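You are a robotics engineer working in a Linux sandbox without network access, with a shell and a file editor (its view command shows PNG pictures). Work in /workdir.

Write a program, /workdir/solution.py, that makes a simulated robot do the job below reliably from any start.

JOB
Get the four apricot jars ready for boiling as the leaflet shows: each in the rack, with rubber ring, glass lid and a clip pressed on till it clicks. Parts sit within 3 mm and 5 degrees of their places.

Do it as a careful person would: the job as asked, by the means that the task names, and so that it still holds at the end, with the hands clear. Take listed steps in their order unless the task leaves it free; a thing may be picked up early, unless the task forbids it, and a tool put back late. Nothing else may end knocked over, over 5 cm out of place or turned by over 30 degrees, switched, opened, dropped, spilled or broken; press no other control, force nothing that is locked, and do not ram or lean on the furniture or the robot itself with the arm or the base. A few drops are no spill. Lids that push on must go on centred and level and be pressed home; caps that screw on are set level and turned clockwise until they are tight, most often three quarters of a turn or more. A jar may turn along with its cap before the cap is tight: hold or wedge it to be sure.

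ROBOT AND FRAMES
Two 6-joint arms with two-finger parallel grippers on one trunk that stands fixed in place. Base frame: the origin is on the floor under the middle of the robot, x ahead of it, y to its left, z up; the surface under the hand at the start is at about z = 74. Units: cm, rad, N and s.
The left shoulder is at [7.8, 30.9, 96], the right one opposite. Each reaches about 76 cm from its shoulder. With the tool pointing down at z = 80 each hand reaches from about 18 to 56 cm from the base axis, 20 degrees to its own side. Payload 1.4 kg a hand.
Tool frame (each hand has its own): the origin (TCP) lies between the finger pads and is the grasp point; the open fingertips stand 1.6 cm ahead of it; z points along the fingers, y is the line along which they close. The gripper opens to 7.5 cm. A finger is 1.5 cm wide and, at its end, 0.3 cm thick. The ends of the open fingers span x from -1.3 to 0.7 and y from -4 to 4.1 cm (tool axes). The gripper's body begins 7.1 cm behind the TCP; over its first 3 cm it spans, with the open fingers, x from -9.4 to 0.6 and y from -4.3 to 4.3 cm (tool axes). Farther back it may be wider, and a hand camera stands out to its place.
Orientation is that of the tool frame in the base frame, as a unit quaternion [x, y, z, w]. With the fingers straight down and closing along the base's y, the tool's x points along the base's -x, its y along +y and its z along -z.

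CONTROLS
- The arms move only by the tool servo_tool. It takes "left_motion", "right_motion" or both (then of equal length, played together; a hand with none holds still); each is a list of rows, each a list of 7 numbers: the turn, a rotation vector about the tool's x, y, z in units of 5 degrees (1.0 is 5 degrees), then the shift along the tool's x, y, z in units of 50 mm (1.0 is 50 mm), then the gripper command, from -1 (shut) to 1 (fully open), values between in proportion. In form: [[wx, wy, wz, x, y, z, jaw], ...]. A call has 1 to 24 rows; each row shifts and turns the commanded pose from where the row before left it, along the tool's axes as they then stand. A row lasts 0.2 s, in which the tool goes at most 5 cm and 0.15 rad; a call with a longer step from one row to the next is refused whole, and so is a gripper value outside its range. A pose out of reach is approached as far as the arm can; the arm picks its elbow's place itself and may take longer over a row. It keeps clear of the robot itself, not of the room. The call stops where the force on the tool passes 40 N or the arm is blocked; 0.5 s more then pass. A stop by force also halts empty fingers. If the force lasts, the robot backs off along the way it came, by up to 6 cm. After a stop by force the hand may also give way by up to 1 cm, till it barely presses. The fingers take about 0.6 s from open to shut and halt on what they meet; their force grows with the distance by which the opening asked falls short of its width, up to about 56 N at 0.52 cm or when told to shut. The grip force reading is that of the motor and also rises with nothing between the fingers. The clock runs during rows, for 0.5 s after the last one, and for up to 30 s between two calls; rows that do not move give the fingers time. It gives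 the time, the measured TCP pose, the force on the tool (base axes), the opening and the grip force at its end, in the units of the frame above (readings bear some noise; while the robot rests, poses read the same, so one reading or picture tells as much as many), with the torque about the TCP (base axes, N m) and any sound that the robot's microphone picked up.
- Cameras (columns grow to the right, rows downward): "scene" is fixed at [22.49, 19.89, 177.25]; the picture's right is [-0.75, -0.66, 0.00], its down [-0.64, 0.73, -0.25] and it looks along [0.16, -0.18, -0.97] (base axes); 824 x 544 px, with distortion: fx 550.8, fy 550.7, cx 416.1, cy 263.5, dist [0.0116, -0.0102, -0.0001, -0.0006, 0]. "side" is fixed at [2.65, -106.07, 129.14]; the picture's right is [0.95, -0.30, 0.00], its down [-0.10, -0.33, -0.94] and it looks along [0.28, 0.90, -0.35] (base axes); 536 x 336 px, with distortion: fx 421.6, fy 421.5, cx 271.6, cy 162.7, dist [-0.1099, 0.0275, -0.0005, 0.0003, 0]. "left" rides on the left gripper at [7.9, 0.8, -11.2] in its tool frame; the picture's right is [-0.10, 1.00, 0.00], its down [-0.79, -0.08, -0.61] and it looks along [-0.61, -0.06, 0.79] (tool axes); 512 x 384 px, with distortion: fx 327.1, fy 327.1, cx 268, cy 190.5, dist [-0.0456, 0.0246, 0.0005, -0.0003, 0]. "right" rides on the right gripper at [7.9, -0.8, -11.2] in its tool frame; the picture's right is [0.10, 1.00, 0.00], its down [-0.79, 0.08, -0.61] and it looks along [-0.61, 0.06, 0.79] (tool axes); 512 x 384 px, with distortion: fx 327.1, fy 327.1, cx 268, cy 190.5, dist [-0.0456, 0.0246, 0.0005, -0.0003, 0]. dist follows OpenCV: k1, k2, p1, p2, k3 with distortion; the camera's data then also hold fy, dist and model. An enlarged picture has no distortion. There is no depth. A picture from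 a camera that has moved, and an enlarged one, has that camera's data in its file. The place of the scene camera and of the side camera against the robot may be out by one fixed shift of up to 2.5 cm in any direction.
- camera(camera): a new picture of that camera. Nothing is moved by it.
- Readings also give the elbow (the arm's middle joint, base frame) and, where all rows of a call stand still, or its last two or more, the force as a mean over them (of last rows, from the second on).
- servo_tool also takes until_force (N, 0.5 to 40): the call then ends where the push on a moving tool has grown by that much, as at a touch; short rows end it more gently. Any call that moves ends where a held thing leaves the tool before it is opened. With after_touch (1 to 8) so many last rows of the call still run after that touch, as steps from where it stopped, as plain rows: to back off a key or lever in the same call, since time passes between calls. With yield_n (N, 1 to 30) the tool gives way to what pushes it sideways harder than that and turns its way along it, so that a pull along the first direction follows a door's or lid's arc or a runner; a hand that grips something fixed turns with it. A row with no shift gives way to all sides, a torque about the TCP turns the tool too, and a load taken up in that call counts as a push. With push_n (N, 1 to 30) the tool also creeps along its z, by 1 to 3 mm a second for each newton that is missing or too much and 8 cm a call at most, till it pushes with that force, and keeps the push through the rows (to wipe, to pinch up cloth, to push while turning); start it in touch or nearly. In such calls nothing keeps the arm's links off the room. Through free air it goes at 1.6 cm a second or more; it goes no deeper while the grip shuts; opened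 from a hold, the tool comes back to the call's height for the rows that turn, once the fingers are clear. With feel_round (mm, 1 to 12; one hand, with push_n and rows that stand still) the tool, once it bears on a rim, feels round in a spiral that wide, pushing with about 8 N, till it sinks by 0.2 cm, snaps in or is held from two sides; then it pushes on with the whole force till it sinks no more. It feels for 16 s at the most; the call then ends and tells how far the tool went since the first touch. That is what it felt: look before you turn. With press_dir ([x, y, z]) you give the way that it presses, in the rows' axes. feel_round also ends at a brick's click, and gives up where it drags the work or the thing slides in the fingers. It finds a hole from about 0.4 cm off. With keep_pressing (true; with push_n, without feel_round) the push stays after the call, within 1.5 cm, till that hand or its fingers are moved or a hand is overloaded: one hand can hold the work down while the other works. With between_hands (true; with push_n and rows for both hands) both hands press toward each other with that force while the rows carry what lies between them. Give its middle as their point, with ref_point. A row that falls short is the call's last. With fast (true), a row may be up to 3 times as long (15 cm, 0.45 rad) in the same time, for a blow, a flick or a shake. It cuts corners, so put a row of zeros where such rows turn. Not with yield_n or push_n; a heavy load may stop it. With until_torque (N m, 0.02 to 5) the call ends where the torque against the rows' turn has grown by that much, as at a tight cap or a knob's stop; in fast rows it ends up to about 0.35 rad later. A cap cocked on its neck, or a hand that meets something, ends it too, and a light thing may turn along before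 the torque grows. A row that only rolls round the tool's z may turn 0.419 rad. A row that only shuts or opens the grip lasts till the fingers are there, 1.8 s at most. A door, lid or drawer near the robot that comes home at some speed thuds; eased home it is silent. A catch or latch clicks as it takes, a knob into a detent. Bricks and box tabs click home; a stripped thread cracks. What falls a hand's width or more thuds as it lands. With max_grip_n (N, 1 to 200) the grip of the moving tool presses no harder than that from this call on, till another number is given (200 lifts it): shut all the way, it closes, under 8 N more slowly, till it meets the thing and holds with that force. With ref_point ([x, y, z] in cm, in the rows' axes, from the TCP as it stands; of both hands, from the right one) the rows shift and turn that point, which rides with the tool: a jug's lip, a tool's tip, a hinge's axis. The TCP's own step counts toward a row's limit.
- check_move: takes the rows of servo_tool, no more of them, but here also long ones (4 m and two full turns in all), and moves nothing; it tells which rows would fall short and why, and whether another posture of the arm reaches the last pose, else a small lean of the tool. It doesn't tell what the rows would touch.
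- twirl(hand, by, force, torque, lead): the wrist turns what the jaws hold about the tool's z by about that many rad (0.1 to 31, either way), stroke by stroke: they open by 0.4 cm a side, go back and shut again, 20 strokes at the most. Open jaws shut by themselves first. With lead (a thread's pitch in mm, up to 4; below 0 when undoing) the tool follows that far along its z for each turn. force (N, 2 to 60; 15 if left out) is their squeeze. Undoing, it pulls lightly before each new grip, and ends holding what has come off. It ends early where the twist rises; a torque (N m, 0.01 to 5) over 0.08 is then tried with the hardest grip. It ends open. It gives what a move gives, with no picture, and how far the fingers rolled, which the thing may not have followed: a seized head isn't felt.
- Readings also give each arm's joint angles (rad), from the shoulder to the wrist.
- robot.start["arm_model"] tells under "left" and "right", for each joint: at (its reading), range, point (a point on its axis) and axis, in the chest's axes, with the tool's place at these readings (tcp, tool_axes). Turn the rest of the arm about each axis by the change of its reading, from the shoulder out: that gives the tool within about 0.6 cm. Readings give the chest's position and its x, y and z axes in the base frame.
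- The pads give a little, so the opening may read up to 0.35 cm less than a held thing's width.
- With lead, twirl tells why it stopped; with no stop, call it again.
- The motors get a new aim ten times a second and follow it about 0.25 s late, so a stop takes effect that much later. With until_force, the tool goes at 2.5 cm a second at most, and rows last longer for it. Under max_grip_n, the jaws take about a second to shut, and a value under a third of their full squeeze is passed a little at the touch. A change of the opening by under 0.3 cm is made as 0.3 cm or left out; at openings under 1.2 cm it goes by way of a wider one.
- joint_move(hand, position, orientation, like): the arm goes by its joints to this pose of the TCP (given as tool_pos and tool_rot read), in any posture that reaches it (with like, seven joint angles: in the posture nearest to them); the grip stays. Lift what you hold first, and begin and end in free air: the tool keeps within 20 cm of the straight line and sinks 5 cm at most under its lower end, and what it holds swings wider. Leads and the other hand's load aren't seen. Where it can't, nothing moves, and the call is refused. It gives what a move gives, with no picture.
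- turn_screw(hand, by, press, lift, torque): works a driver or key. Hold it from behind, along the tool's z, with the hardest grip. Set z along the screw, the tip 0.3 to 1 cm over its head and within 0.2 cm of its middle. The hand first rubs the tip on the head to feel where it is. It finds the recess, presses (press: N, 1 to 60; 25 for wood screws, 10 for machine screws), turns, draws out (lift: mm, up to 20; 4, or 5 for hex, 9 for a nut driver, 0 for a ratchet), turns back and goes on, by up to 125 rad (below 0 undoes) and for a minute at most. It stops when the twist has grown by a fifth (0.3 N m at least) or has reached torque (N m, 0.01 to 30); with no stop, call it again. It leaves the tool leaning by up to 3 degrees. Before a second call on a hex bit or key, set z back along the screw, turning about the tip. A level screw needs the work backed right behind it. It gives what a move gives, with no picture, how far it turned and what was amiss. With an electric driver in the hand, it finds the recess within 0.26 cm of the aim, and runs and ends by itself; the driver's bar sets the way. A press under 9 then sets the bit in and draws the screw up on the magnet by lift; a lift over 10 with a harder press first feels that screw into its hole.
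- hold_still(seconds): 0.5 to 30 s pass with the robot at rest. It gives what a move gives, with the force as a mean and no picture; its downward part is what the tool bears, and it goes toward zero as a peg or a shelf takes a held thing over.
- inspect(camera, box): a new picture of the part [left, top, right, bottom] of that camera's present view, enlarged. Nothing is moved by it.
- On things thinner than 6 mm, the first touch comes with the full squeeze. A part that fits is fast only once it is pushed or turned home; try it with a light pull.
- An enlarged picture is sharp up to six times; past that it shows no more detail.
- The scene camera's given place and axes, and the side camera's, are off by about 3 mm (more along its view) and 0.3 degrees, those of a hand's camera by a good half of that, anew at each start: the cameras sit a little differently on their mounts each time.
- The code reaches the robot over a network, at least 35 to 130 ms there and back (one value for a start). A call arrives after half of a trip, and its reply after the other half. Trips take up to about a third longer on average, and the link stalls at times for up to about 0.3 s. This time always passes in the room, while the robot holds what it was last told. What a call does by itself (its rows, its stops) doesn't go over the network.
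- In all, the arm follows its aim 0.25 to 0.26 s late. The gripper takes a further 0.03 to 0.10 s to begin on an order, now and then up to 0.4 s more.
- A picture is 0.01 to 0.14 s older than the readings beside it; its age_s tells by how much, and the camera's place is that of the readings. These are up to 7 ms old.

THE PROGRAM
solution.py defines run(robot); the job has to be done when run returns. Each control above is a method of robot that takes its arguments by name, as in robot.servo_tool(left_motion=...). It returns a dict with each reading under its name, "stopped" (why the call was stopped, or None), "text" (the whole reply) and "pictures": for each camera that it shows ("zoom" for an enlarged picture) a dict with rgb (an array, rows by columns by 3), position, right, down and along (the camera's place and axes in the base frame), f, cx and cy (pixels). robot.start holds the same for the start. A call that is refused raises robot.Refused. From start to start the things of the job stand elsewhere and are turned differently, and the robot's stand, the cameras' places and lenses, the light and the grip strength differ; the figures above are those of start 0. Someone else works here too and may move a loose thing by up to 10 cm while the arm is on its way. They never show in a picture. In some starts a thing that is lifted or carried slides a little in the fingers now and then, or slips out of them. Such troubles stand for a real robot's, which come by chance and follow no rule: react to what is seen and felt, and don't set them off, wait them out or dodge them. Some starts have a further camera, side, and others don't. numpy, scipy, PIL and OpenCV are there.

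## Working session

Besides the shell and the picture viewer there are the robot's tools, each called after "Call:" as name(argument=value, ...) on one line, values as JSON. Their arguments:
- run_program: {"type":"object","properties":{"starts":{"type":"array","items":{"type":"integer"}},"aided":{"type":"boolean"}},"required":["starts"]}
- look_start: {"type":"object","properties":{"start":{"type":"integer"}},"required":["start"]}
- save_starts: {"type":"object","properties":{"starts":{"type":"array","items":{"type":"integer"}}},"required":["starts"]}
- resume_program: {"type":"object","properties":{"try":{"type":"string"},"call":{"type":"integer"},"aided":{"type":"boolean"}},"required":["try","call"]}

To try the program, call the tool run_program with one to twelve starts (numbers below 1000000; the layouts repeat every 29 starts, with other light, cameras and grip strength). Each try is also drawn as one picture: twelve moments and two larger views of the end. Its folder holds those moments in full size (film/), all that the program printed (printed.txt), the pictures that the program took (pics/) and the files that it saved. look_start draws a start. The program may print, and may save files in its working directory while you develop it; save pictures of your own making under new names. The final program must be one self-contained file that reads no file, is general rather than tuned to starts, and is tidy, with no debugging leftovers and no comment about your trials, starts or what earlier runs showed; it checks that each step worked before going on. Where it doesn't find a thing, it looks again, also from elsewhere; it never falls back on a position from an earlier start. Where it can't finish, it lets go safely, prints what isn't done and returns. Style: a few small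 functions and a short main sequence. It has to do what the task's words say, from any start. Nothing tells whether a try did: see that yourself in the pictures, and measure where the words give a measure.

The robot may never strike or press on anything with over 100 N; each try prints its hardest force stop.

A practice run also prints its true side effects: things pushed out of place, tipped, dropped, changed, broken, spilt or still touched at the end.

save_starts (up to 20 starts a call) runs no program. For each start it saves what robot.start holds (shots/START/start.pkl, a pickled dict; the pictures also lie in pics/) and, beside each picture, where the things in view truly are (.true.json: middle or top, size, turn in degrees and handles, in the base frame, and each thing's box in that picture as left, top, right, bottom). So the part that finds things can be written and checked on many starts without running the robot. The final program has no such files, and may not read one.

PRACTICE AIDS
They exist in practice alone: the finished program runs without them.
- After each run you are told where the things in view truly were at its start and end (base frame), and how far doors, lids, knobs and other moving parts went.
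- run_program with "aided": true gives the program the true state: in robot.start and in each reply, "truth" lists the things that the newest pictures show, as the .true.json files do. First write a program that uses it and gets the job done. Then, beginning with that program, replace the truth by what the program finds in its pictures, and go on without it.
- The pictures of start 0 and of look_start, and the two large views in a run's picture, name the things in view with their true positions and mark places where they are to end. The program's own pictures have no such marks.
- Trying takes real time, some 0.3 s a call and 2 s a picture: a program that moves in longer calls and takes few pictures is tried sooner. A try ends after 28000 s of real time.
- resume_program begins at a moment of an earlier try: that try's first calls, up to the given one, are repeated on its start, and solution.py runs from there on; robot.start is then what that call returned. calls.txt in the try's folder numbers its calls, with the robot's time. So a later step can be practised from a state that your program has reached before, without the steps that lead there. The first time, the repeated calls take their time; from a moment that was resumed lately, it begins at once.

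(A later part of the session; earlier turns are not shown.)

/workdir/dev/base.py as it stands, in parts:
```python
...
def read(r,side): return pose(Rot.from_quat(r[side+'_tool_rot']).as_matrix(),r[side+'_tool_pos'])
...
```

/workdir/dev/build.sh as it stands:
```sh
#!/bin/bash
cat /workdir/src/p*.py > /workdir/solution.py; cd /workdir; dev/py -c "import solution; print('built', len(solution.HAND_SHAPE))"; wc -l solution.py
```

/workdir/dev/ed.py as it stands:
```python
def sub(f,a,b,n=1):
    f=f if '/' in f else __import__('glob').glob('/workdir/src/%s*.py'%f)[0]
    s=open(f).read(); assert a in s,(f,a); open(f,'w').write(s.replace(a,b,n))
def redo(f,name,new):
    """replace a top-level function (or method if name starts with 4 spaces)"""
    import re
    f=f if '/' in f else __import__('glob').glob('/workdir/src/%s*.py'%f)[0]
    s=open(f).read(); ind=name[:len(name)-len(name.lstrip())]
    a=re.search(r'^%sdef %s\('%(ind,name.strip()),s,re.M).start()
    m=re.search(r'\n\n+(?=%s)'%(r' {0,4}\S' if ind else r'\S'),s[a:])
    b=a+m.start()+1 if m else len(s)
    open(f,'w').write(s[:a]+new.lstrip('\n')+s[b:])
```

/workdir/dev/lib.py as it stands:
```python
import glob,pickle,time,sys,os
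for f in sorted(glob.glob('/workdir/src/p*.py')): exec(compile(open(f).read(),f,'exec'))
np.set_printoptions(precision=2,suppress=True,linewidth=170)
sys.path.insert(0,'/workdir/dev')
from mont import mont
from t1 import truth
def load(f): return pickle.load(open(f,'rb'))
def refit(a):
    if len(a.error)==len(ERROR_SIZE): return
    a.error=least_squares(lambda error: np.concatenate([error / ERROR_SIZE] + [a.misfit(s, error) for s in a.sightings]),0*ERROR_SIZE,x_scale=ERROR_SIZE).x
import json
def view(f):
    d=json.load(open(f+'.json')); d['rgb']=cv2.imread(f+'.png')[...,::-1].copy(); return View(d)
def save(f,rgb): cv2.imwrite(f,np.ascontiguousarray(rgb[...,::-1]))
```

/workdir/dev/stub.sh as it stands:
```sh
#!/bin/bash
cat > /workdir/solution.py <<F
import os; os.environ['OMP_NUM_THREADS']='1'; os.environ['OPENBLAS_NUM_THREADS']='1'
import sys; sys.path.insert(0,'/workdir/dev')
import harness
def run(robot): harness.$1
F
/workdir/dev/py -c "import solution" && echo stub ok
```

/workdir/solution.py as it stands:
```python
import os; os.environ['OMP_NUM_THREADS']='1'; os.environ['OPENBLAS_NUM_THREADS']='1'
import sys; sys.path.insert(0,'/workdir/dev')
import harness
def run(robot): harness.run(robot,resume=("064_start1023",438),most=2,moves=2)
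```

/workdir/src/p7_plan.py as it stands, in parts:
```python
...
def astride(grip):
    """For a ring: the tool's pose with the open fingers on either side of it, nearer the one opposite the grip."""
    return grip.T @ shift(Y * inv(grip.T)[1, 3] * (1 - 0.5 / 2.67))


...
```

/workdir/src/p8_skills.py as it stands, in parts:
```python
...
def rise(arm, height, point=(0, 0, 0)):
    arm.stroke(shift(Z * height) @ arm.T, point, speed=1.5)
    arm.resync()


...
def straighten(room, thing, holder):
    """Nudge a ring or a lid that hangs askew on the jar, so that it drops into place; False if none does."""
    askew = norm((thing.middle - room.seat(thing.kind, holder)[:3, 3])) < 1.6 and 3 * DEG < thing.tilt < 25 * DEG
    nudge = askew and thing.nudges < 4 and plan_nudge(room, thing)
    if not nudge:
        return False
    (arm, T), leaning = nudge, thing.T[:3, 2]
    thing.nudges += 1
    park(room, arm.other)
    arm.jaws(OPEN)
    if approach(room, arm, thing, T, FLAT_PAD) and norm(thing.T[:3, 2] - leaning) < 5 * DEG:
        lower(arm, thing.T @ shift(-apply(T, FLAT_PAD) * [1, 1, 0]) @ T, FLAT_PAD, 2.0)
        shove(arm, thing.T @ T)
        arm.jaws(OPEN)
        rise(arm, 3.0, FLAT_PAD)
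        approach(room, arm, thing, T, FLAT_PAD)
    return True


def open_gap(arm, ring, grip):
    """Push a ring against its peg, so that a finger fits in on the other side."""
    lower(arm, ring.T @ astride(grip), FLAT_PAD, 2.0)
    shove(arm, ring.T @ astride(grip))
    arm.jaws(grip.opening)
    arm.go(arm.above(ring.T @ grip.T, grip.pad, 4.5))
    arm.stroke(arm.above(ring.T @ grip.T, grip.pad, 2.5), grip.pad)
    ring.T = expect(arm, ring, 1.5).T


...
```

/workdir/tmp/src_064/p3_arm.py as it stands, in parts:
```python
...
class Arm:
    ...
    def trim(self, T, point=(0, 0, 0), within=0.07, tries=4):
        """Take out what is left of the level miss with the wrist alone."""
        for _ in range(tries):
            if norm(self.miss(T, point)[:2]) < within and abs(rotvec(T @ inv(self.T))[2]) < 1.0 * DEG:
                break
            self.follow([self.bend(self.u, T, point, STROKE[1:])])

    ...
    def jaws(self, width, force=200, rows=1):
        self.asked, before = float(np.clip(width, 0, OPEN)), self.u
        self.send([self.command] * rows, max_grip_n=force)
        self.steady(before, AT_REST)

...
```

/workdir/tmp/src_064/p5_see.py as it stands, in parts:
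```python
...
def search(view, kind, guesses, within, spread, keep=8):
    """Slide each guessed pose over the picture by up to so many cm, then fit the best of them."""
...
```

```bash
cd /workdir; cat runs/066_start1023/log.txt | cut -c1-200; dev/stub.sh 'run(robot,resume=("064_start1023",206),most=2,moves=3)'
```

```text
 438 NUDGE ring [58.26  8.7  83.16] tilt 12.9 uphill -28 ('right', 'yaw 61 lean 39')
 440      f travel  n44 want [ 1795. -1007.  1031.   129.  -245.  -551.] short [ -3. -13.   9.  -4. -10. -10.] p [10.   60.14 99.97] cmd [ -0.  10.  26. -30.  -0.   3.] F [0.1, -0.3, 2.1]
 443      f travel  n24 want [1292. 1076. -891. -684.  -91. -397.] short [ -2.   3. -19.   6.  -2.   0.] p [57.11  5.73 89.81] cmd [  2.  35. -34.  22. -14. -16.] F [-5.0, -4.1, -0.4]
 444   see approach   ring s0.70 d [-0.37  0.38 -0.05] r3 tilt 12.5 err [-0.09  0.18  0.  ] T 13 
 445      f go      n3 want [  44.   83. -144.   39.   51.   83.] short [-2. -7.  2. -7. -4. -2.] p [57.18  8.55 89.46] cmd [  2.  25. -12.   9.  10.  10.] F [-6.3, -4.7, -1.4]
 446      f stroke  n4 want [  0.  62.   0. -33.   0.  -3.] short [-0.  3.  0.  8. -0.  1.] p [57.49  8.75 86.46] cmd [  3.  30.   0. -11.  11. -16.] F [-1.1, -1.2, -0.1]
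 447      f trim    n1 want [ 0.  0.  0. 10. -0.  0.] short [-0. -0. -1.  6. -2.  1.] p [57.43  8.69 86.37] cmd [  3.  -0.  -1.  18.  10. -15.] F [2.4, 1.6, 0.8]
 448      f trim    n1 want [ 0.  0.  0.  5. -1.  1.] short [-0. -0. -0.  4.  3. -0.] p [57.4   8.69 86.34] cmd [ 3. -0. -1. 20. -9. 10.] F [1.8, 1.9, 0.1]
 449      f trim    n1 want [ 0.  0.  0.  4.  0. -0.] short [ 0. -0. -0.  4.  0. -0.] p [57.4   8.69 86.33] cmd [  3.  -0.  -1.  22. -10.  10.] F [2.0, 0.9, 0.3]
 450      f trim    n1 want [ 0.  0.  0.  4.  0. -0.] short [-0. -0. -0.  4.  0. -0.] p [57.4   8.69 86.32] cmd [  3.  -0.  -1.  25. -10.  10.] F [2.1, 0.7, -0.7]
 451      f stroke  n4 want [  0.  41.   0. -18.  -1.   0.] short [-0. 11. -0.  2.  1.  1.] p [57.45  8.76 84.78] cmd [  3.  41.  -2. -13.  -9.  11.] F [-0.6, -0.3, 1.6]
 452      f stroke  n1 want [ 0. 11.  0.  0.  0.  0.] short [-0. -3. -1.  3. -1.  0.] p [57.37  8.7  83.97] cmd [  2.  36.  -2. -10. -10.  10.] F [-1.0, -1.6, 0.4]
 452   lowered miss [-0.02 -0.06  0.12] [ 0.3  0.3 -0. ] F [-1.0, -1.6, 0.4]
 453      f trim    n1 want [  0.   0.   0.  -5.  26. -18.] short [-0.  1.  1. -3. -3. -2.] p [57.72  8.36 84.1 ] cmd [  3.   0.  -1. -17.   8. -18.] F [1.5, -0.4, 0.3]
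 456      f stroke  n3 want [  0. -57.   0.  29.   2.  -1.] short [-0.  8. -1. -2. -1.  2.] p [57.69  8.48 87.41] cmd [  2. -26.  -2.  21.   8. -15.] F [3.2, 1.4, -1.1]
 458      f stroke  n3 want [  0. -54.   0.  20.   2.  -1.] short [-0. -7. -1. -5.  2.  1.] p [57.49  8.38 89.84] cmd [  3. -35.  -2.  17.  10. -14.] F [3.9, 3.2, -0.5]
 459      f travel  n3 want [-26. -91. 151. -60. -43.  13.] short [-3. -1. -9.  5. -8.  3.] p [56.34  6.89 89.84] cmd [ -8. -34.  10. -10. -18.  13.] F [4.7, 4.2, -0.1]
 460   see approach   ring s0.62 d [ 0.37 -0.26 -0.4 ] r13 tilt 0.3 err [-0.02  0.02  0.2 ] T 0 
 460 PLAN ring 2 left [58.3 44.1 75.9] tilt 0 yaw 8 lean 20 r9.8 to [58.1 18.7 82.6] yaw -18 lean 20 t 622 cpu 2
 462      f travel  n24 want [-1323. -1061.   844.   728.    48.   341.] short [  5.  -6.  -7. -13.   5.   6.] p [ 25.62 -42.75  98.68] cmd [ -2.  15. -20.   6.  -9.  -8.] F [-2.1, 1.5, -2.0]
 464      f travel  n21 want [-1157.  1037.  -852.  -289.    71.   183.] short [ 2. -5.  8. 14.  4.  1.] p [58.39 43.93 83.15] cmd [ -5.  29. -25.  25.  13.  14.] F [-4.8, -1.5, -0.3]
 465   see approach   ring s0.79 d [0.27 0.   0.06] r2 tilt 0.2 err [0.18 0.38 0.06] T 0 
 466      f stroke  n4 want [  0.  79.   0. -43.  14. -29.] short [ 0.  3.  1. 18. -0.  2.] p [58.84 43.66 79.5 ] cmd [ -7.  38.  -5.  -7.   9. -11.] F [-0.9, 0.8, 0.3]
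 467      f trim    n1 want [ 0.  0.  0. 22. -1.  2.] short [ 0. -0. -1.  7. -3. -2.] p [58.47 43.54 79.38] cmd [-7. -1. -8. 18.  7. 11.] F [0.6, -0.1, -0.5]
 468      f trim    n1 want [ 0.  0.  0.  5. -6. -2.] short [ 0.  0. -1. -7.  2. -0.] p [58.15 43.54 79.3 ] cmd [ -7.  -1.  -8.   9. -13. -13.] F [0.1, -0.2, 0.0]
 469      f trim    n1 want [ 0.  0.  0. -8.  1. -0.] short [-0.  0.  0. -1. -2. -0.] p [58.31 43.58 79.35] cmd [ -7.  -1.  -7. -18.   7. -12.] F [0.9, 0.0, -0.1]
 470      f stroke  n4 want [  0.  45.   0. -33.   1.   0.] short [ 0.  3.  0.  9. -1.  1.] p [58.58 43.59 77.3 ] cmd [ -7.  39.  -7.  -9.   7. -12.] F [0.2, 0.1, 1.8]
 471      f stroke  n1 want [ 0.  3.  0. 10.  0.  0.] short [ 0. -1.  1.  7. -3. -1.] p [58.5  43.52 77.09] cmd [ -7.  37.  -6.  19.   4. -14.] F [-1.8, -0.4, 1.7]
 472      f trim    n1 want [ 0.  0.  0.  7. -7. -1.] short [ 0.  0. -0.  4. -3.  1.] p [58.41 43.52 77.07] cmd [ -7.  -1.  -7.  19. -16. -12.] F [-0.8, 1.0, 0.0]
 473      f trim    n1 want [ 0.  0.  0.  3. -3.  1.] short [ 0.  0. -0.  1. -3.  1.] p [58.36 43.5  77.07] cmd [ -7.  -1.  -7.  19. -18. -12.] F [1.4, 0.1, -0.6]
 473   lowered miss [-0.04  0.06  0.05] [1.4 0.6 0. ] F [1.4, 0.1, -0.6]
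 474      f trim    n1 want [ 0.  0.  0.  1. -4.  1.] short [ 0.  0.  0. -7. -1.  0.] p [58.18 43.5  77.05] cmd [ -7.  -1.  -7.  12. -18. -12.] F [0.4, 0.6, -0.4]
 475      f trim    n1 want [ 0.  0.  0. -7. -1.  0.] short [ 0.  0.  0. -5.  3.  0.] p [58.21 43.57 77.06] cmd [ -7.  -1.  -6. -17. -15. -12.] F [-0.1, 0.1, 0.3]
 478      f stroke  n3 want [  0. -62.   0.  45.  -0.   0.] short [ 0.  1. -1. -5.  0.  0.] p [58.06 43.55 80.06] cmd [ -7. -31.  -7.   9. -15. -12.] F [0.3, -0.1, -1.1]
 480      f go      n2 want [-48. -29.  -1.  11. -30. -36.] short [ 5.  9. -1.  6. -0. -2.] p [58.93 41.15 82.06] cmd [ -2. -22. -34.  17. -16. -14.] F [0.9, 0.1, -2.0]
 481      f stroke  n3 want [  0.  50.   0. -22. -16.  -2.] short [ 0. -1. -2.  3.  3.  0.] p [58.68 41.41 79.52] cmd [ -4.  38.  -9. -12. -14. -12.] F [-1.3, -0.1, 0.7]
 482   see open_gap   ring s0.74 d [ 0.08 -0.39 -0.01] r1 tilt 0.2 err [0.15 0.49 0.05] T 0 
 483      f stroke  n1 want [  0.  17.   0. -11.  27.   0.] short [ 0. -2. -2. -4.  4.  1.] p [58.55 41.02 78.51] cmd [ -4.  36.  -9. -18.  12. -11.] F [-1.4, 0.1, 1.8]
 484      f trim    n1 want [ 0.  0.  0. -8.  4.  4.] short [ 0.  0. -0.  6. -2. -3.] p [58.89 41.01 78.58] cmd [ -4.  -1.  -8. -10.   8.   8.] F [1.9, 0.1, 0.5]
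 485      f trim    n1 want [ 0.  0.  0.  7. -5. -4.] short [ 0.  0.  0. -3. -1.  2.] p [58.68 40.96 78.55] cmd [ -4.  -1.  -8.  12. -16. -11.] F [0.3, -0.7, -0.3]
 486      f trim    n1 want [ 0.  0.  0. -4. -2.  2.] short [ 0.  0.  0. -3.  2. -1.] p [58.68 41.02 78.56] cmd [ -4.  -1.  -8. -16. -14.   9.] F [0.6, -0.1, 0.1]
 487      f stroke  n3 want [  0.  30.   0. -25.   0.   0.] short [ 0. -1. -0. -7.  1.  0.] p [58.56 41.01 77.04] cmd [ -4.  37.  -8. -21. -13.   9.] F [-1.0, 0.2, 2.2]
 488      f trim    n1 want [ 0.  0.  0. -7.  2. -0.] short [ 0.  0. -0. -0. -3. -1.] p [58.74 40.99 77.07] cmd [ -4.  -0.  -8. -18.   6.   8.] F [3.0, 0.1, 0.1]
 488   lowered miss [0.   0.01 0.03] [0.2 0.2 0.1] F [3.0, 0.1, 0.1]
 489   hold left 0.53 miss [-0.09 -0.02  0.  ]
 490      f stroke  n3 want [  0. -82.   0.  58.   0.   0.] short [ 0. -1. -1. -5. -1.  0.] p [58.62 40.96 80.95] cmd [ -4. -32. -10.   8.   6.   9.] F [-0.3, 0.5, -1.3]
 491      f travel  n11 want [-456. -135.  -86.  164.    5.    9.] short [-4. -7.  7.  6. -5. -6.] p [57.26 16.4  89.66] cmd [ -9.  31. -26.  16.   2.   3.] F [-6.5, 2.1, -1.3]
 492   load ring #0 s0.62 (0.62) w0.53 d [-0.19 -0.1   0.1 ] r [ 1. -0.  3.] tilt 4.9 err [0.28 0.09 0.02] T 5
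 493   see true_seat  jar  s0.68 d [0.29 0.01 0.13] r2 tilt 0.8 err [0.31 0.1  0.13] T 0 
 493   seat d [ 0.17 -0.02  0.13]
 494      f stroke  n4 want [  0.  61.   0. -16.  -9. -52.] short [ 0. -3. -0. -1. -1. -4.] p [57.06 16.36 86.33] cmd [ -4.  35.  -9. -20. -15. -15.] F [-1.0, 1.1, 0.3]
 495      f stroke  n3 want [  0.  28.   0. -15.  -0.  -4.] short [0. 4. 0. 8. 3. 6.] p [57.37 16.29 85.21] cmd [ -4.  40.  -9. -11. -12.  -8.] F [-0.6, 1.0, 1.2]
 496      f stroke  n1 want [0. 4. 0. 9. 5. 6.] short [-0.  1.  1.  8.  0.  3.] p [57.34 16.28 85.06] cmd [-4. 37. -8. 18.  8. 12.] F [-2.9, 1.4, 1.2]
 497      f trim    n1 want [ 0.  0.  0. 10.  0.  3.] short [-0. -0.  1.  9.  0.  3.] p [57.35 16.27 85.09] cmd [-4. -1. -7. 24.  8. 14.] F [-2.6, 1.4, -0.5]
 498      f trim    n1 want [ 0.  0.  0. 10.  0.  3.] short [-0.  0.  1.  7. -0.  1.] p [57.3  16.29 85.1 ] cmd [-4. -0. -7. 28.  7. 14.] F [0.9, -0.7, -0.4]
 498   lowered miss [-0.18  0.06 -0.17] [ 1.2  1.5 -0. ] F [0.9, -0.7, -0.4]
 500      f stroke  n4 want [   0. -110.    0.   39.    0.    0.] short [ -0.  -3.  -2. -18.  -2.  -3.] p [56.7  16.31 90.25] cmd [ -4. -35.  -9.   7.   5.  10.] F [-0.1, 0.4, -2.0]
 501   see install    ring s0.73 d [ 0.11  0.21 -0.17] r1 tilt 0.2 err [0.26 0.1  0.01] T 0 
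 501   DONE ring true off [0.  0.  3.4] tilt 0 yaw 
 501 END t 679 cpu 3 wall 592
stub ok
```

```bash
cd /workdir; cat > tmp/e.py <<'E'
from ed import *
redo('p8','shove','''
def shove(arm):
    """Close the fingers just to the width of the ring or lid between them, which centres it in the hand, and rise."""
    arm.jaws(2 * RIM, rows=2)
    arm.jaws(6.6)
    rise(arm, 3.0, FLAT_PAD)
''')
sub('p8','''        shove(arm, thing.T @ T)
''','''        arm.trim(thing.T @ T, FLAT_PAD, tries=2)
        shove(arm)
''')
sub('p8','''    shove(arm, ring.T @ astride(grip))
''','''    shove(arm)
''')
E
dev/py tmp/e.py; cat > tmp/ringstat.py <<'E'
import re,glob,numpy as np
np.set_printoptions(precision=2,suppress=True,linewidth=170,floatmode='fixed',sign=' ')
def vec(l,key):
    m=re.search(re.escape(key)+r' \[([^\]]*)\]',l); return np.array(m.group(1).split(),float) if m else np.full(3,np.nan)
rows=[]
for f in sorted(glob.glob('/workdir/runs/06[2-4]*/log.txt')):
    L=[l for l in open(f).read().split('\n') if '     f ' not in l]
    for i,l in enumerate(L):
        if 'see install    ring' in l:
            B=L[max(0,i-8):i][::-1]
            g=lambda k: next((b for b in B if k in b),'')
            lo,ld,se=g('lowered'),g('load ring'),g('see true_seat')
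            miss=vec(lo,'miss'); el=vec(ld,'err'); es=vec(se,'err')
            t=float(re.search(r'tilt ([\d.]+)',l).group(1)); up=re.search(r'uphill (-?\d+)',L[i+2])
            off=(-miss-el+es)[:2]
            rows.append((t,np.hypot(*miss[:2]),np.hypot(*off)))
            print(f.split('/')[3][-4:],l.split()[0],'miss',miss,'perc',(es-el),'off',off,'%.2f'%np.hypot(*off),'held tilt',re.search(r'tilt ([\d.]+)',ld).group(1),'-> %.0f'%t,up.group(1) if up else '')
rows=np.array(rows); a=rows[:,0]>4; print(a.mean(),np.nanmean(rows[a],0),np.nanmean(rows[~a],0))
E
dev/py tmp/ringstat.py
```

```text
1005 226 miss [ 0.20 -0.04 -0.32] perc [ 0.05  0.04  0.07] off [-0.15  0.08] 0.17 held tilt 4.9 -> 13 -21
1005 312 miss [ 0.30 -0.01 -0.00] perc [ 0.06 -0.04  0.17] off [-0.24 -0.03] 0.24 held tilt 4.6 -> 10 -3
1005 366 miss [ 0.02  0.02 -0.09] perc [ 0.04 -0.01  0.10] off [ 0.02 -0.03] 0.04 held tilt 5.9 -> 0 
1005 405 miss [ 0.09  0.03  0.03] perc [-0.08 -0.04  0.12] off [-0.17 -0.07] 0.18 held tilt 5.7 -> 0 
1006 216 miss [ 0.03  0.04  0.11] perc [-0.03 -0.02  0.12] off [-0.06 -0.06] 0.08 held tilt 4.5 -> 0 
1006 254 miss [-0.09  0.05 -0.14] perc [ 0.03  0.12  0.23] off [ 0.12  0.07] 0.14 held tilt 8.1 -> 0 
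1006 287 miss [-0.03  0.00 -0.10] perc [-0.01  0.06  0.15] off [ 0.02  0.06] 0.06 held tilt 5.8 -> 0 
1006 328 miss [ 0.07 -0.07 -0.03] perc [ 0.00  0.07  0.07] off [-0.07  0.14] 0.16 held tilt 7.7 -> 0 
1007 214 miss [-0.07  0.01 -0.21] perc [-0.09  0.06  0.11] off [-0.02  0.05] 0.05 held tilt 4.4 -> 11 3
1007 269 miss [-0.20  0.04  0.11] perc [-0.07 -0.10  0.15] off [ 0.13 -0.14] 0.19 held tilt 4.4 -> 0 
1007 303 miss [ 0.04  0.06  0.07] perc [-0.06  0.01  0.19] off [-0.10 -0.05] 0.11 held tilt 6.6 -> 11 46
1007 358 miss [-0.01  0.08 -0.03] perc [ 0.04 -0.03  0.05] off [ 0.05 -0.11] 0.12 held tilt 6.3 -> 0 
1008 206 miss [-0.04  0.02  0.09] perc [ 0.00  0.03  0.13] off [ 0.04  0.01] 0.04 held tilt 3.7 -> 0 
1008 239 miss [ 0.22 -0.06  0.00] perc [-0.11  0.03  0.13] off [-0.33  0.09] 0.34 held tilt 5.6 -> 10 -2
1008 291 miss [-0.04  0.04 -0.23] perc [-0.01 -0.06  0.06] off [ 0.03 -0.10] 0.10 held tilt 6.8 -> 0 
1008 327 miss [-0.14  0.03 -0.30] perc [ 0.10 -0.05 -0.04] off [ 0.24 -0.08] 0.25 held tilt 7.6 -> 10 148
1011 222 miss [-0.04  0.01 -0.32] perc [ 0.10  0.03 -0.03] off [ 0.14  0.02] 0.14 held tilt 4.8 -> 0 
1011 260 miss [-0.07 -0.03  0.03] perc [ 0.00 -0.01  0.10] off [ 0.07  0.02] 0.07 held tilt 3.7 -> 0 
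1011 297 miss [ 0.01  0.01 -0.11] perc [-0.06  0.01  0.30] off [-0.07 -0.00] 0.07 held tilt 5.8 -> 0 
1011 327 miss [-0.10  0.04 -0.26] perc [ 0.09  0.00  0.15] off [ 0.19 -0.04] 0.19 held tilt 5.4 -> 0 
1012 205 miss [-0.26  0.13 -0.24] perc [-0.10 -0.06  0.22] off [ 0.16 -0.19] 0.25 held tilt 5.6 -> 0 
1012 243 miss [-0.17  0.05 -0.25] perc [ 0.01 -0.03  0.09] off [ 0.18 -0.08] 0.20 held tilt 5.4 -> 0 
1012 278 miss [-0.04  0.04 -0.23] perc [ 0.07 -0.03  0.09] off [ 0.11 -0.07] 0.13 held tilt 5.6 -> 0 
1012 315 miss [-0.00 -0.04 -0.21] perc [-0.02  0.00  0.12] off [-0.02  0.04] 0.04 held tilt 6.8 -> 0 
1014 214 miss [ 0.15 -0.05 -0.04] perc [ 0.02  0.01  0.13] off [-0.13  0.06] 0.14 held tilt 4.5 -> 9 16
1014 267 miss [-0.08  0.02 -0.29] perc [ 0.07  0.07  0.02] off [ 0.15  0.05] 0.16 held tilt 5.0 -> 0 
1014 304 miss [ 0.00  0.04 -0.26] perc [ 0.08  0.07  0.13] off [ 0.08  0.03] 0.09 held tilt 5.8 -> 0 
1014 381 miss [-0.09  0.09 -0.06] perc [-0.04  0.00  0.21] off [ 0.05 -0.09] 0.10 held tilt 5.9 -> 0 
1015 231 miss [-0.03  0.06 -0.02] perc [-0.03  0.10  0.06] off [ 0.00  0.04] 0.04 held tilt 22.5 -> 0 
1015 268 miss [-0.13  0.04 -0.28] perc [ 0.06 -0.05  0.12] off [ 0.19 -0.09] 0.21 held tilt 5.5 -> 0 
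1015 304 miss [-0.14  0.16 -0.27] perc [-0.12  0.04  0.10] off [ 0.02 -0.12] 0.12 held tilt 6.2 -> 0 
1015 339 miss [-0.01  0.05 -0.16] perc [ 0.08 -0.07  0.08] off [ 0.09 -0.12] 0.15 held tilt 7.4 -> 0 
1016 206 miss [ 0.02 -0.01  0.01] perc [-0.03  0.06  0.20] off [-0.05  0.07] 0.09 held tilt 5.6 -> 0 
1016 244 miss [-0.16  0.07 -0.38] perc [-0.09  0.06 -0.02] off [ 0.07 -0.01] 0.07 held tilt 5.4 -> 8 114
1016 293 miss [-0.07  0.05 -0.28] perc [ 0.00 -0.05  0.14] off [ 0.07 -0.10] 0.12 held tilt 5.0 -> 0 
1016 322 miss [-0.04  0.00 -0.09] perc [-0.01  0.03  0.08] off [ 0.03  0.03] 0.04 held tilt 6.6 -> 0 
1017 210 miss [ 0.05 -0.02 -0.11] perc [ 0.03 -0.09  0.14] off [-0.02 -0.07] 0.07 held tilt 4.7 -> 12 8
1017 270 miss [-0.10  0.08 -0.26] perc [ 0.00 -0.02  0.01] off [ 0.10 -0.10] 0.14 held tilt 5.6 -> 10 63
1017 336 miss [-0.05  0.01  0.03] perc [ 0.02 -0.02  0.10] off [ 0.07 -0.03] 0.08 held tilt 6.6 -> 0 
1017 372 miss [-0.03  0.05 -0.08] perc [ 0.04 -0.01  0.09] off [ 0.07 -0.06] 0.09 held tilt 6.4 -> 11 56
1019 198 miss [ 0.04 -0.00 -0.02] perc [ 0.08 -0.05  0.07] off [ 0.04 -0.05] 0.06 held tilt 5.5 -> 0 
1019 236 miss [-0.02  0.03  0.17] perc [-0.11  0.04  0.17] off [-0.09  0.01] 0.09 held tilt 3.1 -> 0 
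1019 274 miss [ 0.11 -0.03  0.08] perc [ 0.04  0.04  0.13] off [-0.07  0.07] 0.10 held tilt 7.0 -> 0 
1019 318 miss [ 0.20 -0.02  0.03] perc [ 0.02 -0.06  0.08] off [-0.18 -0.04] 0.18 held tilt 7.1 -> 10 -31
1020 202 miss [-0.01 -0.01 -0.07] perc [ 0.09 -0.06  0.12] off [ 0.10 -0.05] 0.11 held tilt 5.1 -> 0 
1020 240 miss [-0.05  0.02  0.13] perc [-0.05  0.04  0.19] off [ 0.00  0.02] 0.02 held tilt 5.1 -> 1 
1020 277 miss [ 0.06 -0.02  0.20] perc [-0.01  0.19  0.24] off [-0.07  0.21] 0.22 held tilt 7.5 -> 0 
1020 307 miss [ 0.00 -0.01  0.05] perc [-0.07 -0.03  0.22] off [-0.07 -0.02] 0.07 held tilt 7.0 -> 0 
1021 207 miss [ 0.04  0.03  0.00] perc [ 0.04 -0.05  0.14] off [ 0.00 -0.08] 0.08 held tilt 3.6 -> 0 
1021 244 miss [-0.13  0.02 -0.22] perc [-0.01  0.05  0.11] off [ 0.12  0.03] 0.12 held tilt 5.2 -> 0 
1021 272 miss [-0.05 -0.05 -0.17] perc [ 0.09  0.00  0.06] off [ 0.14  0.05] 0.15 held tilt 5.5 -> 0 
1021 310 miss [-0.09  0.07 -0.19] perc [-0.02 -0.06  0.14] off [ 0.07 -0.13] 0.15 held tilt 6.6 -> 0 
1022 265 miss [ 0.17 -0.11 -0.33] perc [ 0.04 -0.07  0.12] off [-0.13  0.04] 0.14 held tilt 4.9 -> 0 
1022 299 miss [ 0.00 -0.02 -0.00] perc [ 0.15  0.01  0.10] off [ 0.15  0.03] 0.15 held tilt 4.0 -> 0 
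1022 337 miss [ 0.09  0.01 -0.03] perc [ 0.07 -0.10  0.08] off [-0.02 -0.11] 0.11 held tilt 5.9 -> 9 61
1022 392 miss [ 0.05  0.03  0.01] perc [ 0.02 -0.06  0.15] off [-0.03 -0.09] 0.09 held tilt 6.8 -> 0 
1023 206 miss [ 0.04 -0.02 -0.16] perc [ 0.01 -0.01  0.07] off [-0.03  0.01] 0.03 held tilt 9.1 -> 30 
1023 438 miss [ 0.16 -0.12 -0.10] perc [-0.11 -0.03  0.08] off [-0.27  0.09] 0.28 held tilt 4.5 -> 13 -28
1023 588 miss [-0.10  0.04 -0.16] perc [ 0.00 -0.06  0.14] off [ 0.10 -0.10] 0.14 held tilt 3.7 -> 8 135
1023 883 miss [-0.08  0.05 -0.17] perc [-0.09  0.10  0.20] off [-0.01  0.05] 0.05 held tilt 6.9 -> 10 21
0.2833333333333333 [ 11.42   0.14   0.15] [ 0.24  0.08  0.12]
```

```bash
cd /workdir; dev/stub.sh 'run(robot,resume=("064_start1023",206),most=3,moves=4,trace=False)'
```

```text
stub ok
```

Call:
resume_program(try="064_start1023", call=206, aided=true)

```text
start 1023: the program ran to its end; ended at 517 s after 156 calls; force stops 0; side effects: none; picture: runs/067_start1023/film.png
truly, at the start (base frame, cm): boiling rack middle [51.7, 12.5, 76.4], turned -90.0 degrees; apricot jar middle [32.8, 34.9, 79.0], turned -94.0 degrees; rubber ring middle [33.5, 44.7, 75.9], turned -94.0 degrees; glass lid middle [30.8, -2.6, 75.3], turned -156.0 degrees; apricot jar middle [40.6, 34.3, 79.0], turned -94.0 degrees; rubber ring middle [41.3, 44.1, 75.9], turned -94.0 degrees; glass lid middle [40.4, -6.2, 75.4], turned -89.0 degrees; apricot jar middle [48.4, 33.8, 79.0], turned -94.0 degrees; rubber ring middle [49.1, 43.6, 75.9], turned -94.0 degrees; glass lid middle [48.2, -6.2, 75.4], turned -89.0 degrees; apricot jar middle [65.9, 40.3, 78.2], turned 178.0 degrees; rubber ring middle [56.8, 43.0, 75.9], turned -94.0 degrees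; glass lid middle [66.6, -12.1, 74.6], turned 104.0 degrees; spring clip middle [36.8, -13.6, 75.6], turned 121.0 degrees; spring clip middle [40.8, -21.9, 75.5], turned -118.0 degrees; spring clip middle [44.4, -14.1, 75.6], turned 150.0 degrees
truly, at the end (base frame, cm): boiling rack middle [51.7, 12.5, 76.4], turned -90.0 degrees; apricot jar middle [46.7, 7.5, 79.1], turned -127.0 degrees; rubber ring middle [46.7, 17.6, 82.5], turned -121.0 degrees; glass lid middle [30.8, -2.6, 75.3], turned -156.0 degrees; apricot jar middle [56.9, 7.5, 79.1], turned -147.0 degrees; rubber ring middle [56.9, 7.6, 82.5], turned 110.0 degrees; glass lid middle [40.4, -6.2, 75.4], turned -89.0 degrees; apricot jar middle [56.7, 17.5, 79.1], turned -114.0 degrees; rubber ring middle [46.7, 7.5, 82.5], turned -140.0 degrees; glass lid middle [48.2, -6.2, 75.4], turned -89.0 degrees; apricot jar middle [46.7, 17.6, 79.1], turned 162.0 degrees; rubber ring middle [56.7, 17.5, 82.5], turned -117.0 degrees; glass lid middle [66.6, -12.1, 74.6], turned 104.0 degrees; spring clip middle [36.8, -13.6, 75.6], turned 121.0 degrees; spring clip middle [40.8, -21.9, 75.5], turned -118.0 degrees; spring clip middle [44.4, -14.1, 75.6], turned 150.0 degrees
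```

```bash
cd /workdir; cat runs/067_start1023/log.txt | cut -c1-170; cat solution.py; diff -r tmp/src_064 src
```

```text
 206 PLAN ring 0 left [58.2  8.6 83.2] tilt 30 yaw 63 lean 39 r14.3 to [58.1  8.7 82.6] yaw -45 lean 26 t 0 cpu 1
 210   see approach   ring s0.78 d [-0.94  0.76 -0.27] r2 tilt 28.4 err [ 0.06  0.21 -0.07] T 29 
 215   see pick       ring s0.68 d [0.02 0.15 0.05] r3 tilt 28.5 err [ 0.08  0.36 -0.02] T 29 
 225   lowered miss [ 0.09 -0.03 -0.07] [-0.  -0.8  0.1] F [0.8, 0.5, 0.2]
 226   hold left 0.54 miss [ 0.07 -0.02 -0.09]
 230   load ring #0 s0.64 (0.64) w0.54 d [-0.03 -0.07  0.05] r [-1.  4. -1.] tilt 2.3 err [ 0.21 -0.13 -0.03] T 2
 231   see true_seat  jar  s0.60 d [ 0.39 -0.1   0.05] r3 tilt 0.4 err [ 0.18 -0.07  0.05] T 0 
 231   seat d [ 0.34 -0.07  0.05]
 241   lowered miss [ 0.07  0.05 -0.21] [-1.   0.5  0.3] F [-1.9, 1.2, 0.1]
 244   see install    ring s0.74 d [ 0.   -0.12 -0.08] r0 tilt 0.2 err [ 0.16 -0.28  0.02] T 0 
 244   DONE ring true off [0.  0.1 3.4] tilt 0 yaw 
 244 PLAN ring 2 left [58.2 44.2 75.9] tilt 0 yaw 8 lean 20 r9.8 to [58.1 18.7 82.6] yaw -19 lean 20 t 368 cpu 3
 247   see approach   ring s0.78 d [0.24 0.16 0.02] r1 tilt 0.3 err [0.02 0.26 0.07] T 0 
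 252   lowered miss [ 0.03 -0.    0.39] [ 1.4  0.5 -0.1] F [-0.6, -0.5, -0.6]
 259   see open_gap   ring s0.75 d [ 0.16 -0.3  -0.02] r4 tilt 0.3 err [0.07 0.47 0.05] T 0 
 266   lowered miss [-0.16 -0.02 -0.31] [0.9 0.1 0.1] F [-2.1, -0.6, -0.1]
 267   hold left 0.53 miss [ 0.19 -0.06 -0.23]
 270   load ring #0 s0.64 (0.64) w0.53 d [ 0.05 -0.08  0.01] r [-1. -0. -1.] tilt 4.4 err [0.36 0.01 0.06] T 4
 271   see true_seat  jar  s0.67 d [ 0.36 -0.06  0.14] r2 tilt 0.7 err [0.39 0.06 0.14] T 0 
 271   seat d [ 0.25 -0.05  0.14]
 278   lowered miss [-0.08  0.01  0.  ] [-1.   0.2 -0.1] F [0.3, -0.4, 0.6]
 281   see install    ring s0.73 d [ 0.15 -0.09 -0.08] r1 tilt 0.1 err [ 0.38 -0.13  0.11] T 0 
 281   DONE ring true off [0.  0.  3.4] tilt 0 yaw 
 281 PLAN ring 1 left [50.4 44.8 75.9] tilt 0 yaw 8 lean 20 r9.8 to [48.1  8.7 82.6] yaw -33 lean 20 t 416 cpu 5
 284   see approach   ring s0.79 d [ 0.18 -0.04  0.  ] r2 tilt 0.3 err [-0.01  0.32  0.03] T 0 
 292   lowered miss [ 0.1  -0.02 -0.06] [ 1.1 -0.1  0. ] F [-1.2, -0.9, -0.5]
 299   see open_gap   ring s0.77 d [ 0.07 -0.32  0.  ] r3 tilt 0.2 err [-0.04  0.4   0.03] T 0 
 306   lowered miss [-0.03  0.06 -0.07] [ 1.   0.4 -0. ] F [0.0, -0.8, 0.0]
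 307   hold left 0.53 miss [-0.05 -0.03 -0.07]
 310   load ring #0 s0.61 (0.61) w0.54 d [-0.2  -0.08  0.2 ] r [ 0. -5.  0.] tilt 9.9 err [ 0.1  -0.02 -0.08] T 10
 311   see true_seat  jar  s0.59 d [ 0.05 -0.    0.08] r4 tilt 0.7 err [ 0.02 -0.01  0.08] T 0 
 311   seat d [-0.05  0.01  0.08]
 320   lowered miss [-0.07  0.01 -0.11] [ 0.8 -0.1  0.1] F [1.9, -1.2, 0.6]
 323   see install    ring s0.64 d [ 0.12 -0.   -0.19] r1 tilt 0.4 err [ 0.09 -0.01 -0.06] T 0 
 323   DONE ring true off [0.  0.  3.4] tilt 0 yaw 
 323 PLAN ring 3 left [34.9 45.9 75.9] tilt 0 yaw 8 lean 20 r9.7 to [48.1 18.7 82.6] yaw -22 lean 20 t 468 cpu 7
 326   see approach   ring s0.79 d [ 0.33 -0.04  0.09] r3 tilt 0.4 err [-0.01  0.33  0.08] T 0 
 334   lowered miss [0.09 0.   0.  ] [ 0.4  0.3 -0. ] F [0.1, 0.5, 0.8]
 341   see open_gap   ring s0.75 d [ 0.   -0.28 -0.02] r2 tilt 0.2 err [-0.    0.45  0.06] T 0 
 346   lowered miss [ 0.14  0.04 -0.08] [-0.2 -0.4  0.1] F [-0.2, -0.2, -0.2]
 347   hold left 0.53 miss [-0.12 -0.1  -0.15]
 350   load ring #0 s0.57 (0.57) w0.53 d [-0.27 -0.1   0.11] r [-1. -0.  1.] tilt 5.8 err [ 0.07  0.06 -0.02] T 6
 351   see true_seat  jar  s0.56 d [0.21 0.14 0.07] r1 tilt 0.9 err [0.13 0.02 0.07] T 0 
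 351   seat d [0.08 0.12 0.07]
 359   lowered miss [-0.09 -0.01 -0.1 ] [-0.9  0.4  0. ] F [0.3, 0.2, 0.5]
 362   see install    ring s0.61 d [ 0.01 -0.07 -0.15] r1 tilt 0.2 err [ 0.08 -0.06 -0.03] T 0 
 362   DONE ring true off [0.  0.  3.4] tilt 0 yaw 
 362 END t 517 cpu 8 wall 535
import os; os.environ['OMP_NUM_THREADS']='1'; os.environ['OPENBLAS_NUM_THREADS']='1'
import sys; sys.path.insert(0,'/workdir/dev')
import harness
def run(robot): harness.run(robot,resume=("064_start1023",206),most=3,moves=4,trace=False)
diff -r tmp/src_064/p7_plan.py src/p7_plan.py
42,44c42,43
<     """Whether a thing is a ring that may lie round a peg or a jar's neck, not one that has fallen."""
<     in_rack = norm((thing.middle - room.rack[:3, 3])[:2]) < 13.5 and thing.middle[2] < PLATE + 6
<     return thing.kind == "ring" and thing.tilt < 28 * DEG and not in_rack
---
>     """Whether a thing is a ring that may lie round a peg."""
>     return thing.kind == "ring" and thing.tilt < 28 * DEG and norm((thing.middle - room.rack[:3, 3])[:2]) > 13.5
115a115,116
>         elif thing.kind == "ring":
>             rating += 4 * (apply(thing.T @ grip.T, grip.pad) - thing.middle)[2]
222c223
<                for arm in (room.left, room.right) for yaw in YAWS for lean in LEANS[1:6]]
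---
>                for arm in (room.left, room.right) for yaw in YAWS for lean in LEANS[1:8]]
224c225,226
<         ease(room, option[0], thing.T @ option[1], OPEN, obstacles) + 4 * abs(option[1][:3, 1] @ uphill)))
---
>         ease(room, option[0], thing.T @ option[1], OPEN, obstacles)
>         + 4 * abs(option[1][:3, 1] @ uphill) - 2 * option[1][2, 2]))
diff -r tmp/src_064/p8_skills.py src/p8_skills.py
189,191c189,190
< def shove(arm, T):
<     """Come down astride a ring or a lid and close the fingers just to its width, which centres it in the hand."""
<     lower(arm, T, FLAT_PAD, 2.0)
---
> def shove(arm):
>     """Close the fingers just to the width of the ring or lid between them, which centres it in the hand, and rise."""
208c207,209
<         shove(arm, thing.T @ T)
---
>         lower(arm, thing.T @ shift(-apply(T, FLAT_PAD) * [1, 1, 0]) @ T, FLAT_PAD, 2.0)
>         arm.trim(thing.T @ T, FLAT_PAD, tries=2)
>         shove(arm)
217c218,219
<     shove(arm, ring.T @ astride(grip))
---
>     lower(arm, ring.T @ astride(grip), FLAT_PAD, 2.0)
>     shove(arm)
248,249d249
<         if found_seated(room, thing):
<             return False
```

```bash
cd /workdir; dev/build.sh; cp solution.py tmp/solution_068.py; awk 'length>120{print FILENAME": "FNR": "length}' solution.py; dev/py -m pyflakes solution.py 2>&1 | head; grep -n "truth\|open(\|pickle\|imwrite\|imread\|harness\|/workdir\|import os\|import sys" solution.py; grep -n "#" solution.py | grep -v "# ------" | cut -c1-170; grep -n "print(" solution.py; timeout 400 dev/py dev/dry.py 8 2>&1 | tail -5
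```

```text
built 852
1998 solution.py
python3.13: No module named pyflakes
261:# How far a joint may be expected from its aim when it was told to stay, and when it was told to move.
270:# Expected size of an arm's errors: the joints' zeros, the turn and shift of the shoulder, and those of the hand.
318:        self.lead = np.outer([0, 1, -1], FRICTION)  # indexed by a joint's way: at rest, forward, backward
579:# A jar's origin is at its foot, a ring's and a lid's in the middle, a clip's where it bears on the lid.
580:# A clip's x runs from leg to leg and its y across the strip.
604:# Boxes (low and high corner) round the hand, mirrored in y; those of the fingers count from their inner faces.
669:# Round edges: radius, height, and which way the two faces beside the edge look (0: seen through glass).
677:# Cylinders (radius, low, high) whose outlines run just inside and just outside a thing's colour.
686:# How far a fit may turn (rad) and shift (cm) its guess.
1131:# A grip: the tool's pose in the thing's frame, the point between the pads that counts, the opening
1132:# for the approach, the squeeze, and the openings at which the thing is held properly.
1140:# Where the hands may meet: x, y, z, and the thing's tilt (degrees) about the line along which the left hand shuts.
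1993:            print(trouble)
1998:    print("Not done: " + ", ".join(left) if left else "All four jars are ready for boiling.")
-- 8 {'moves': 16, 'calls': 399, 'rows': 1719} 20s
```

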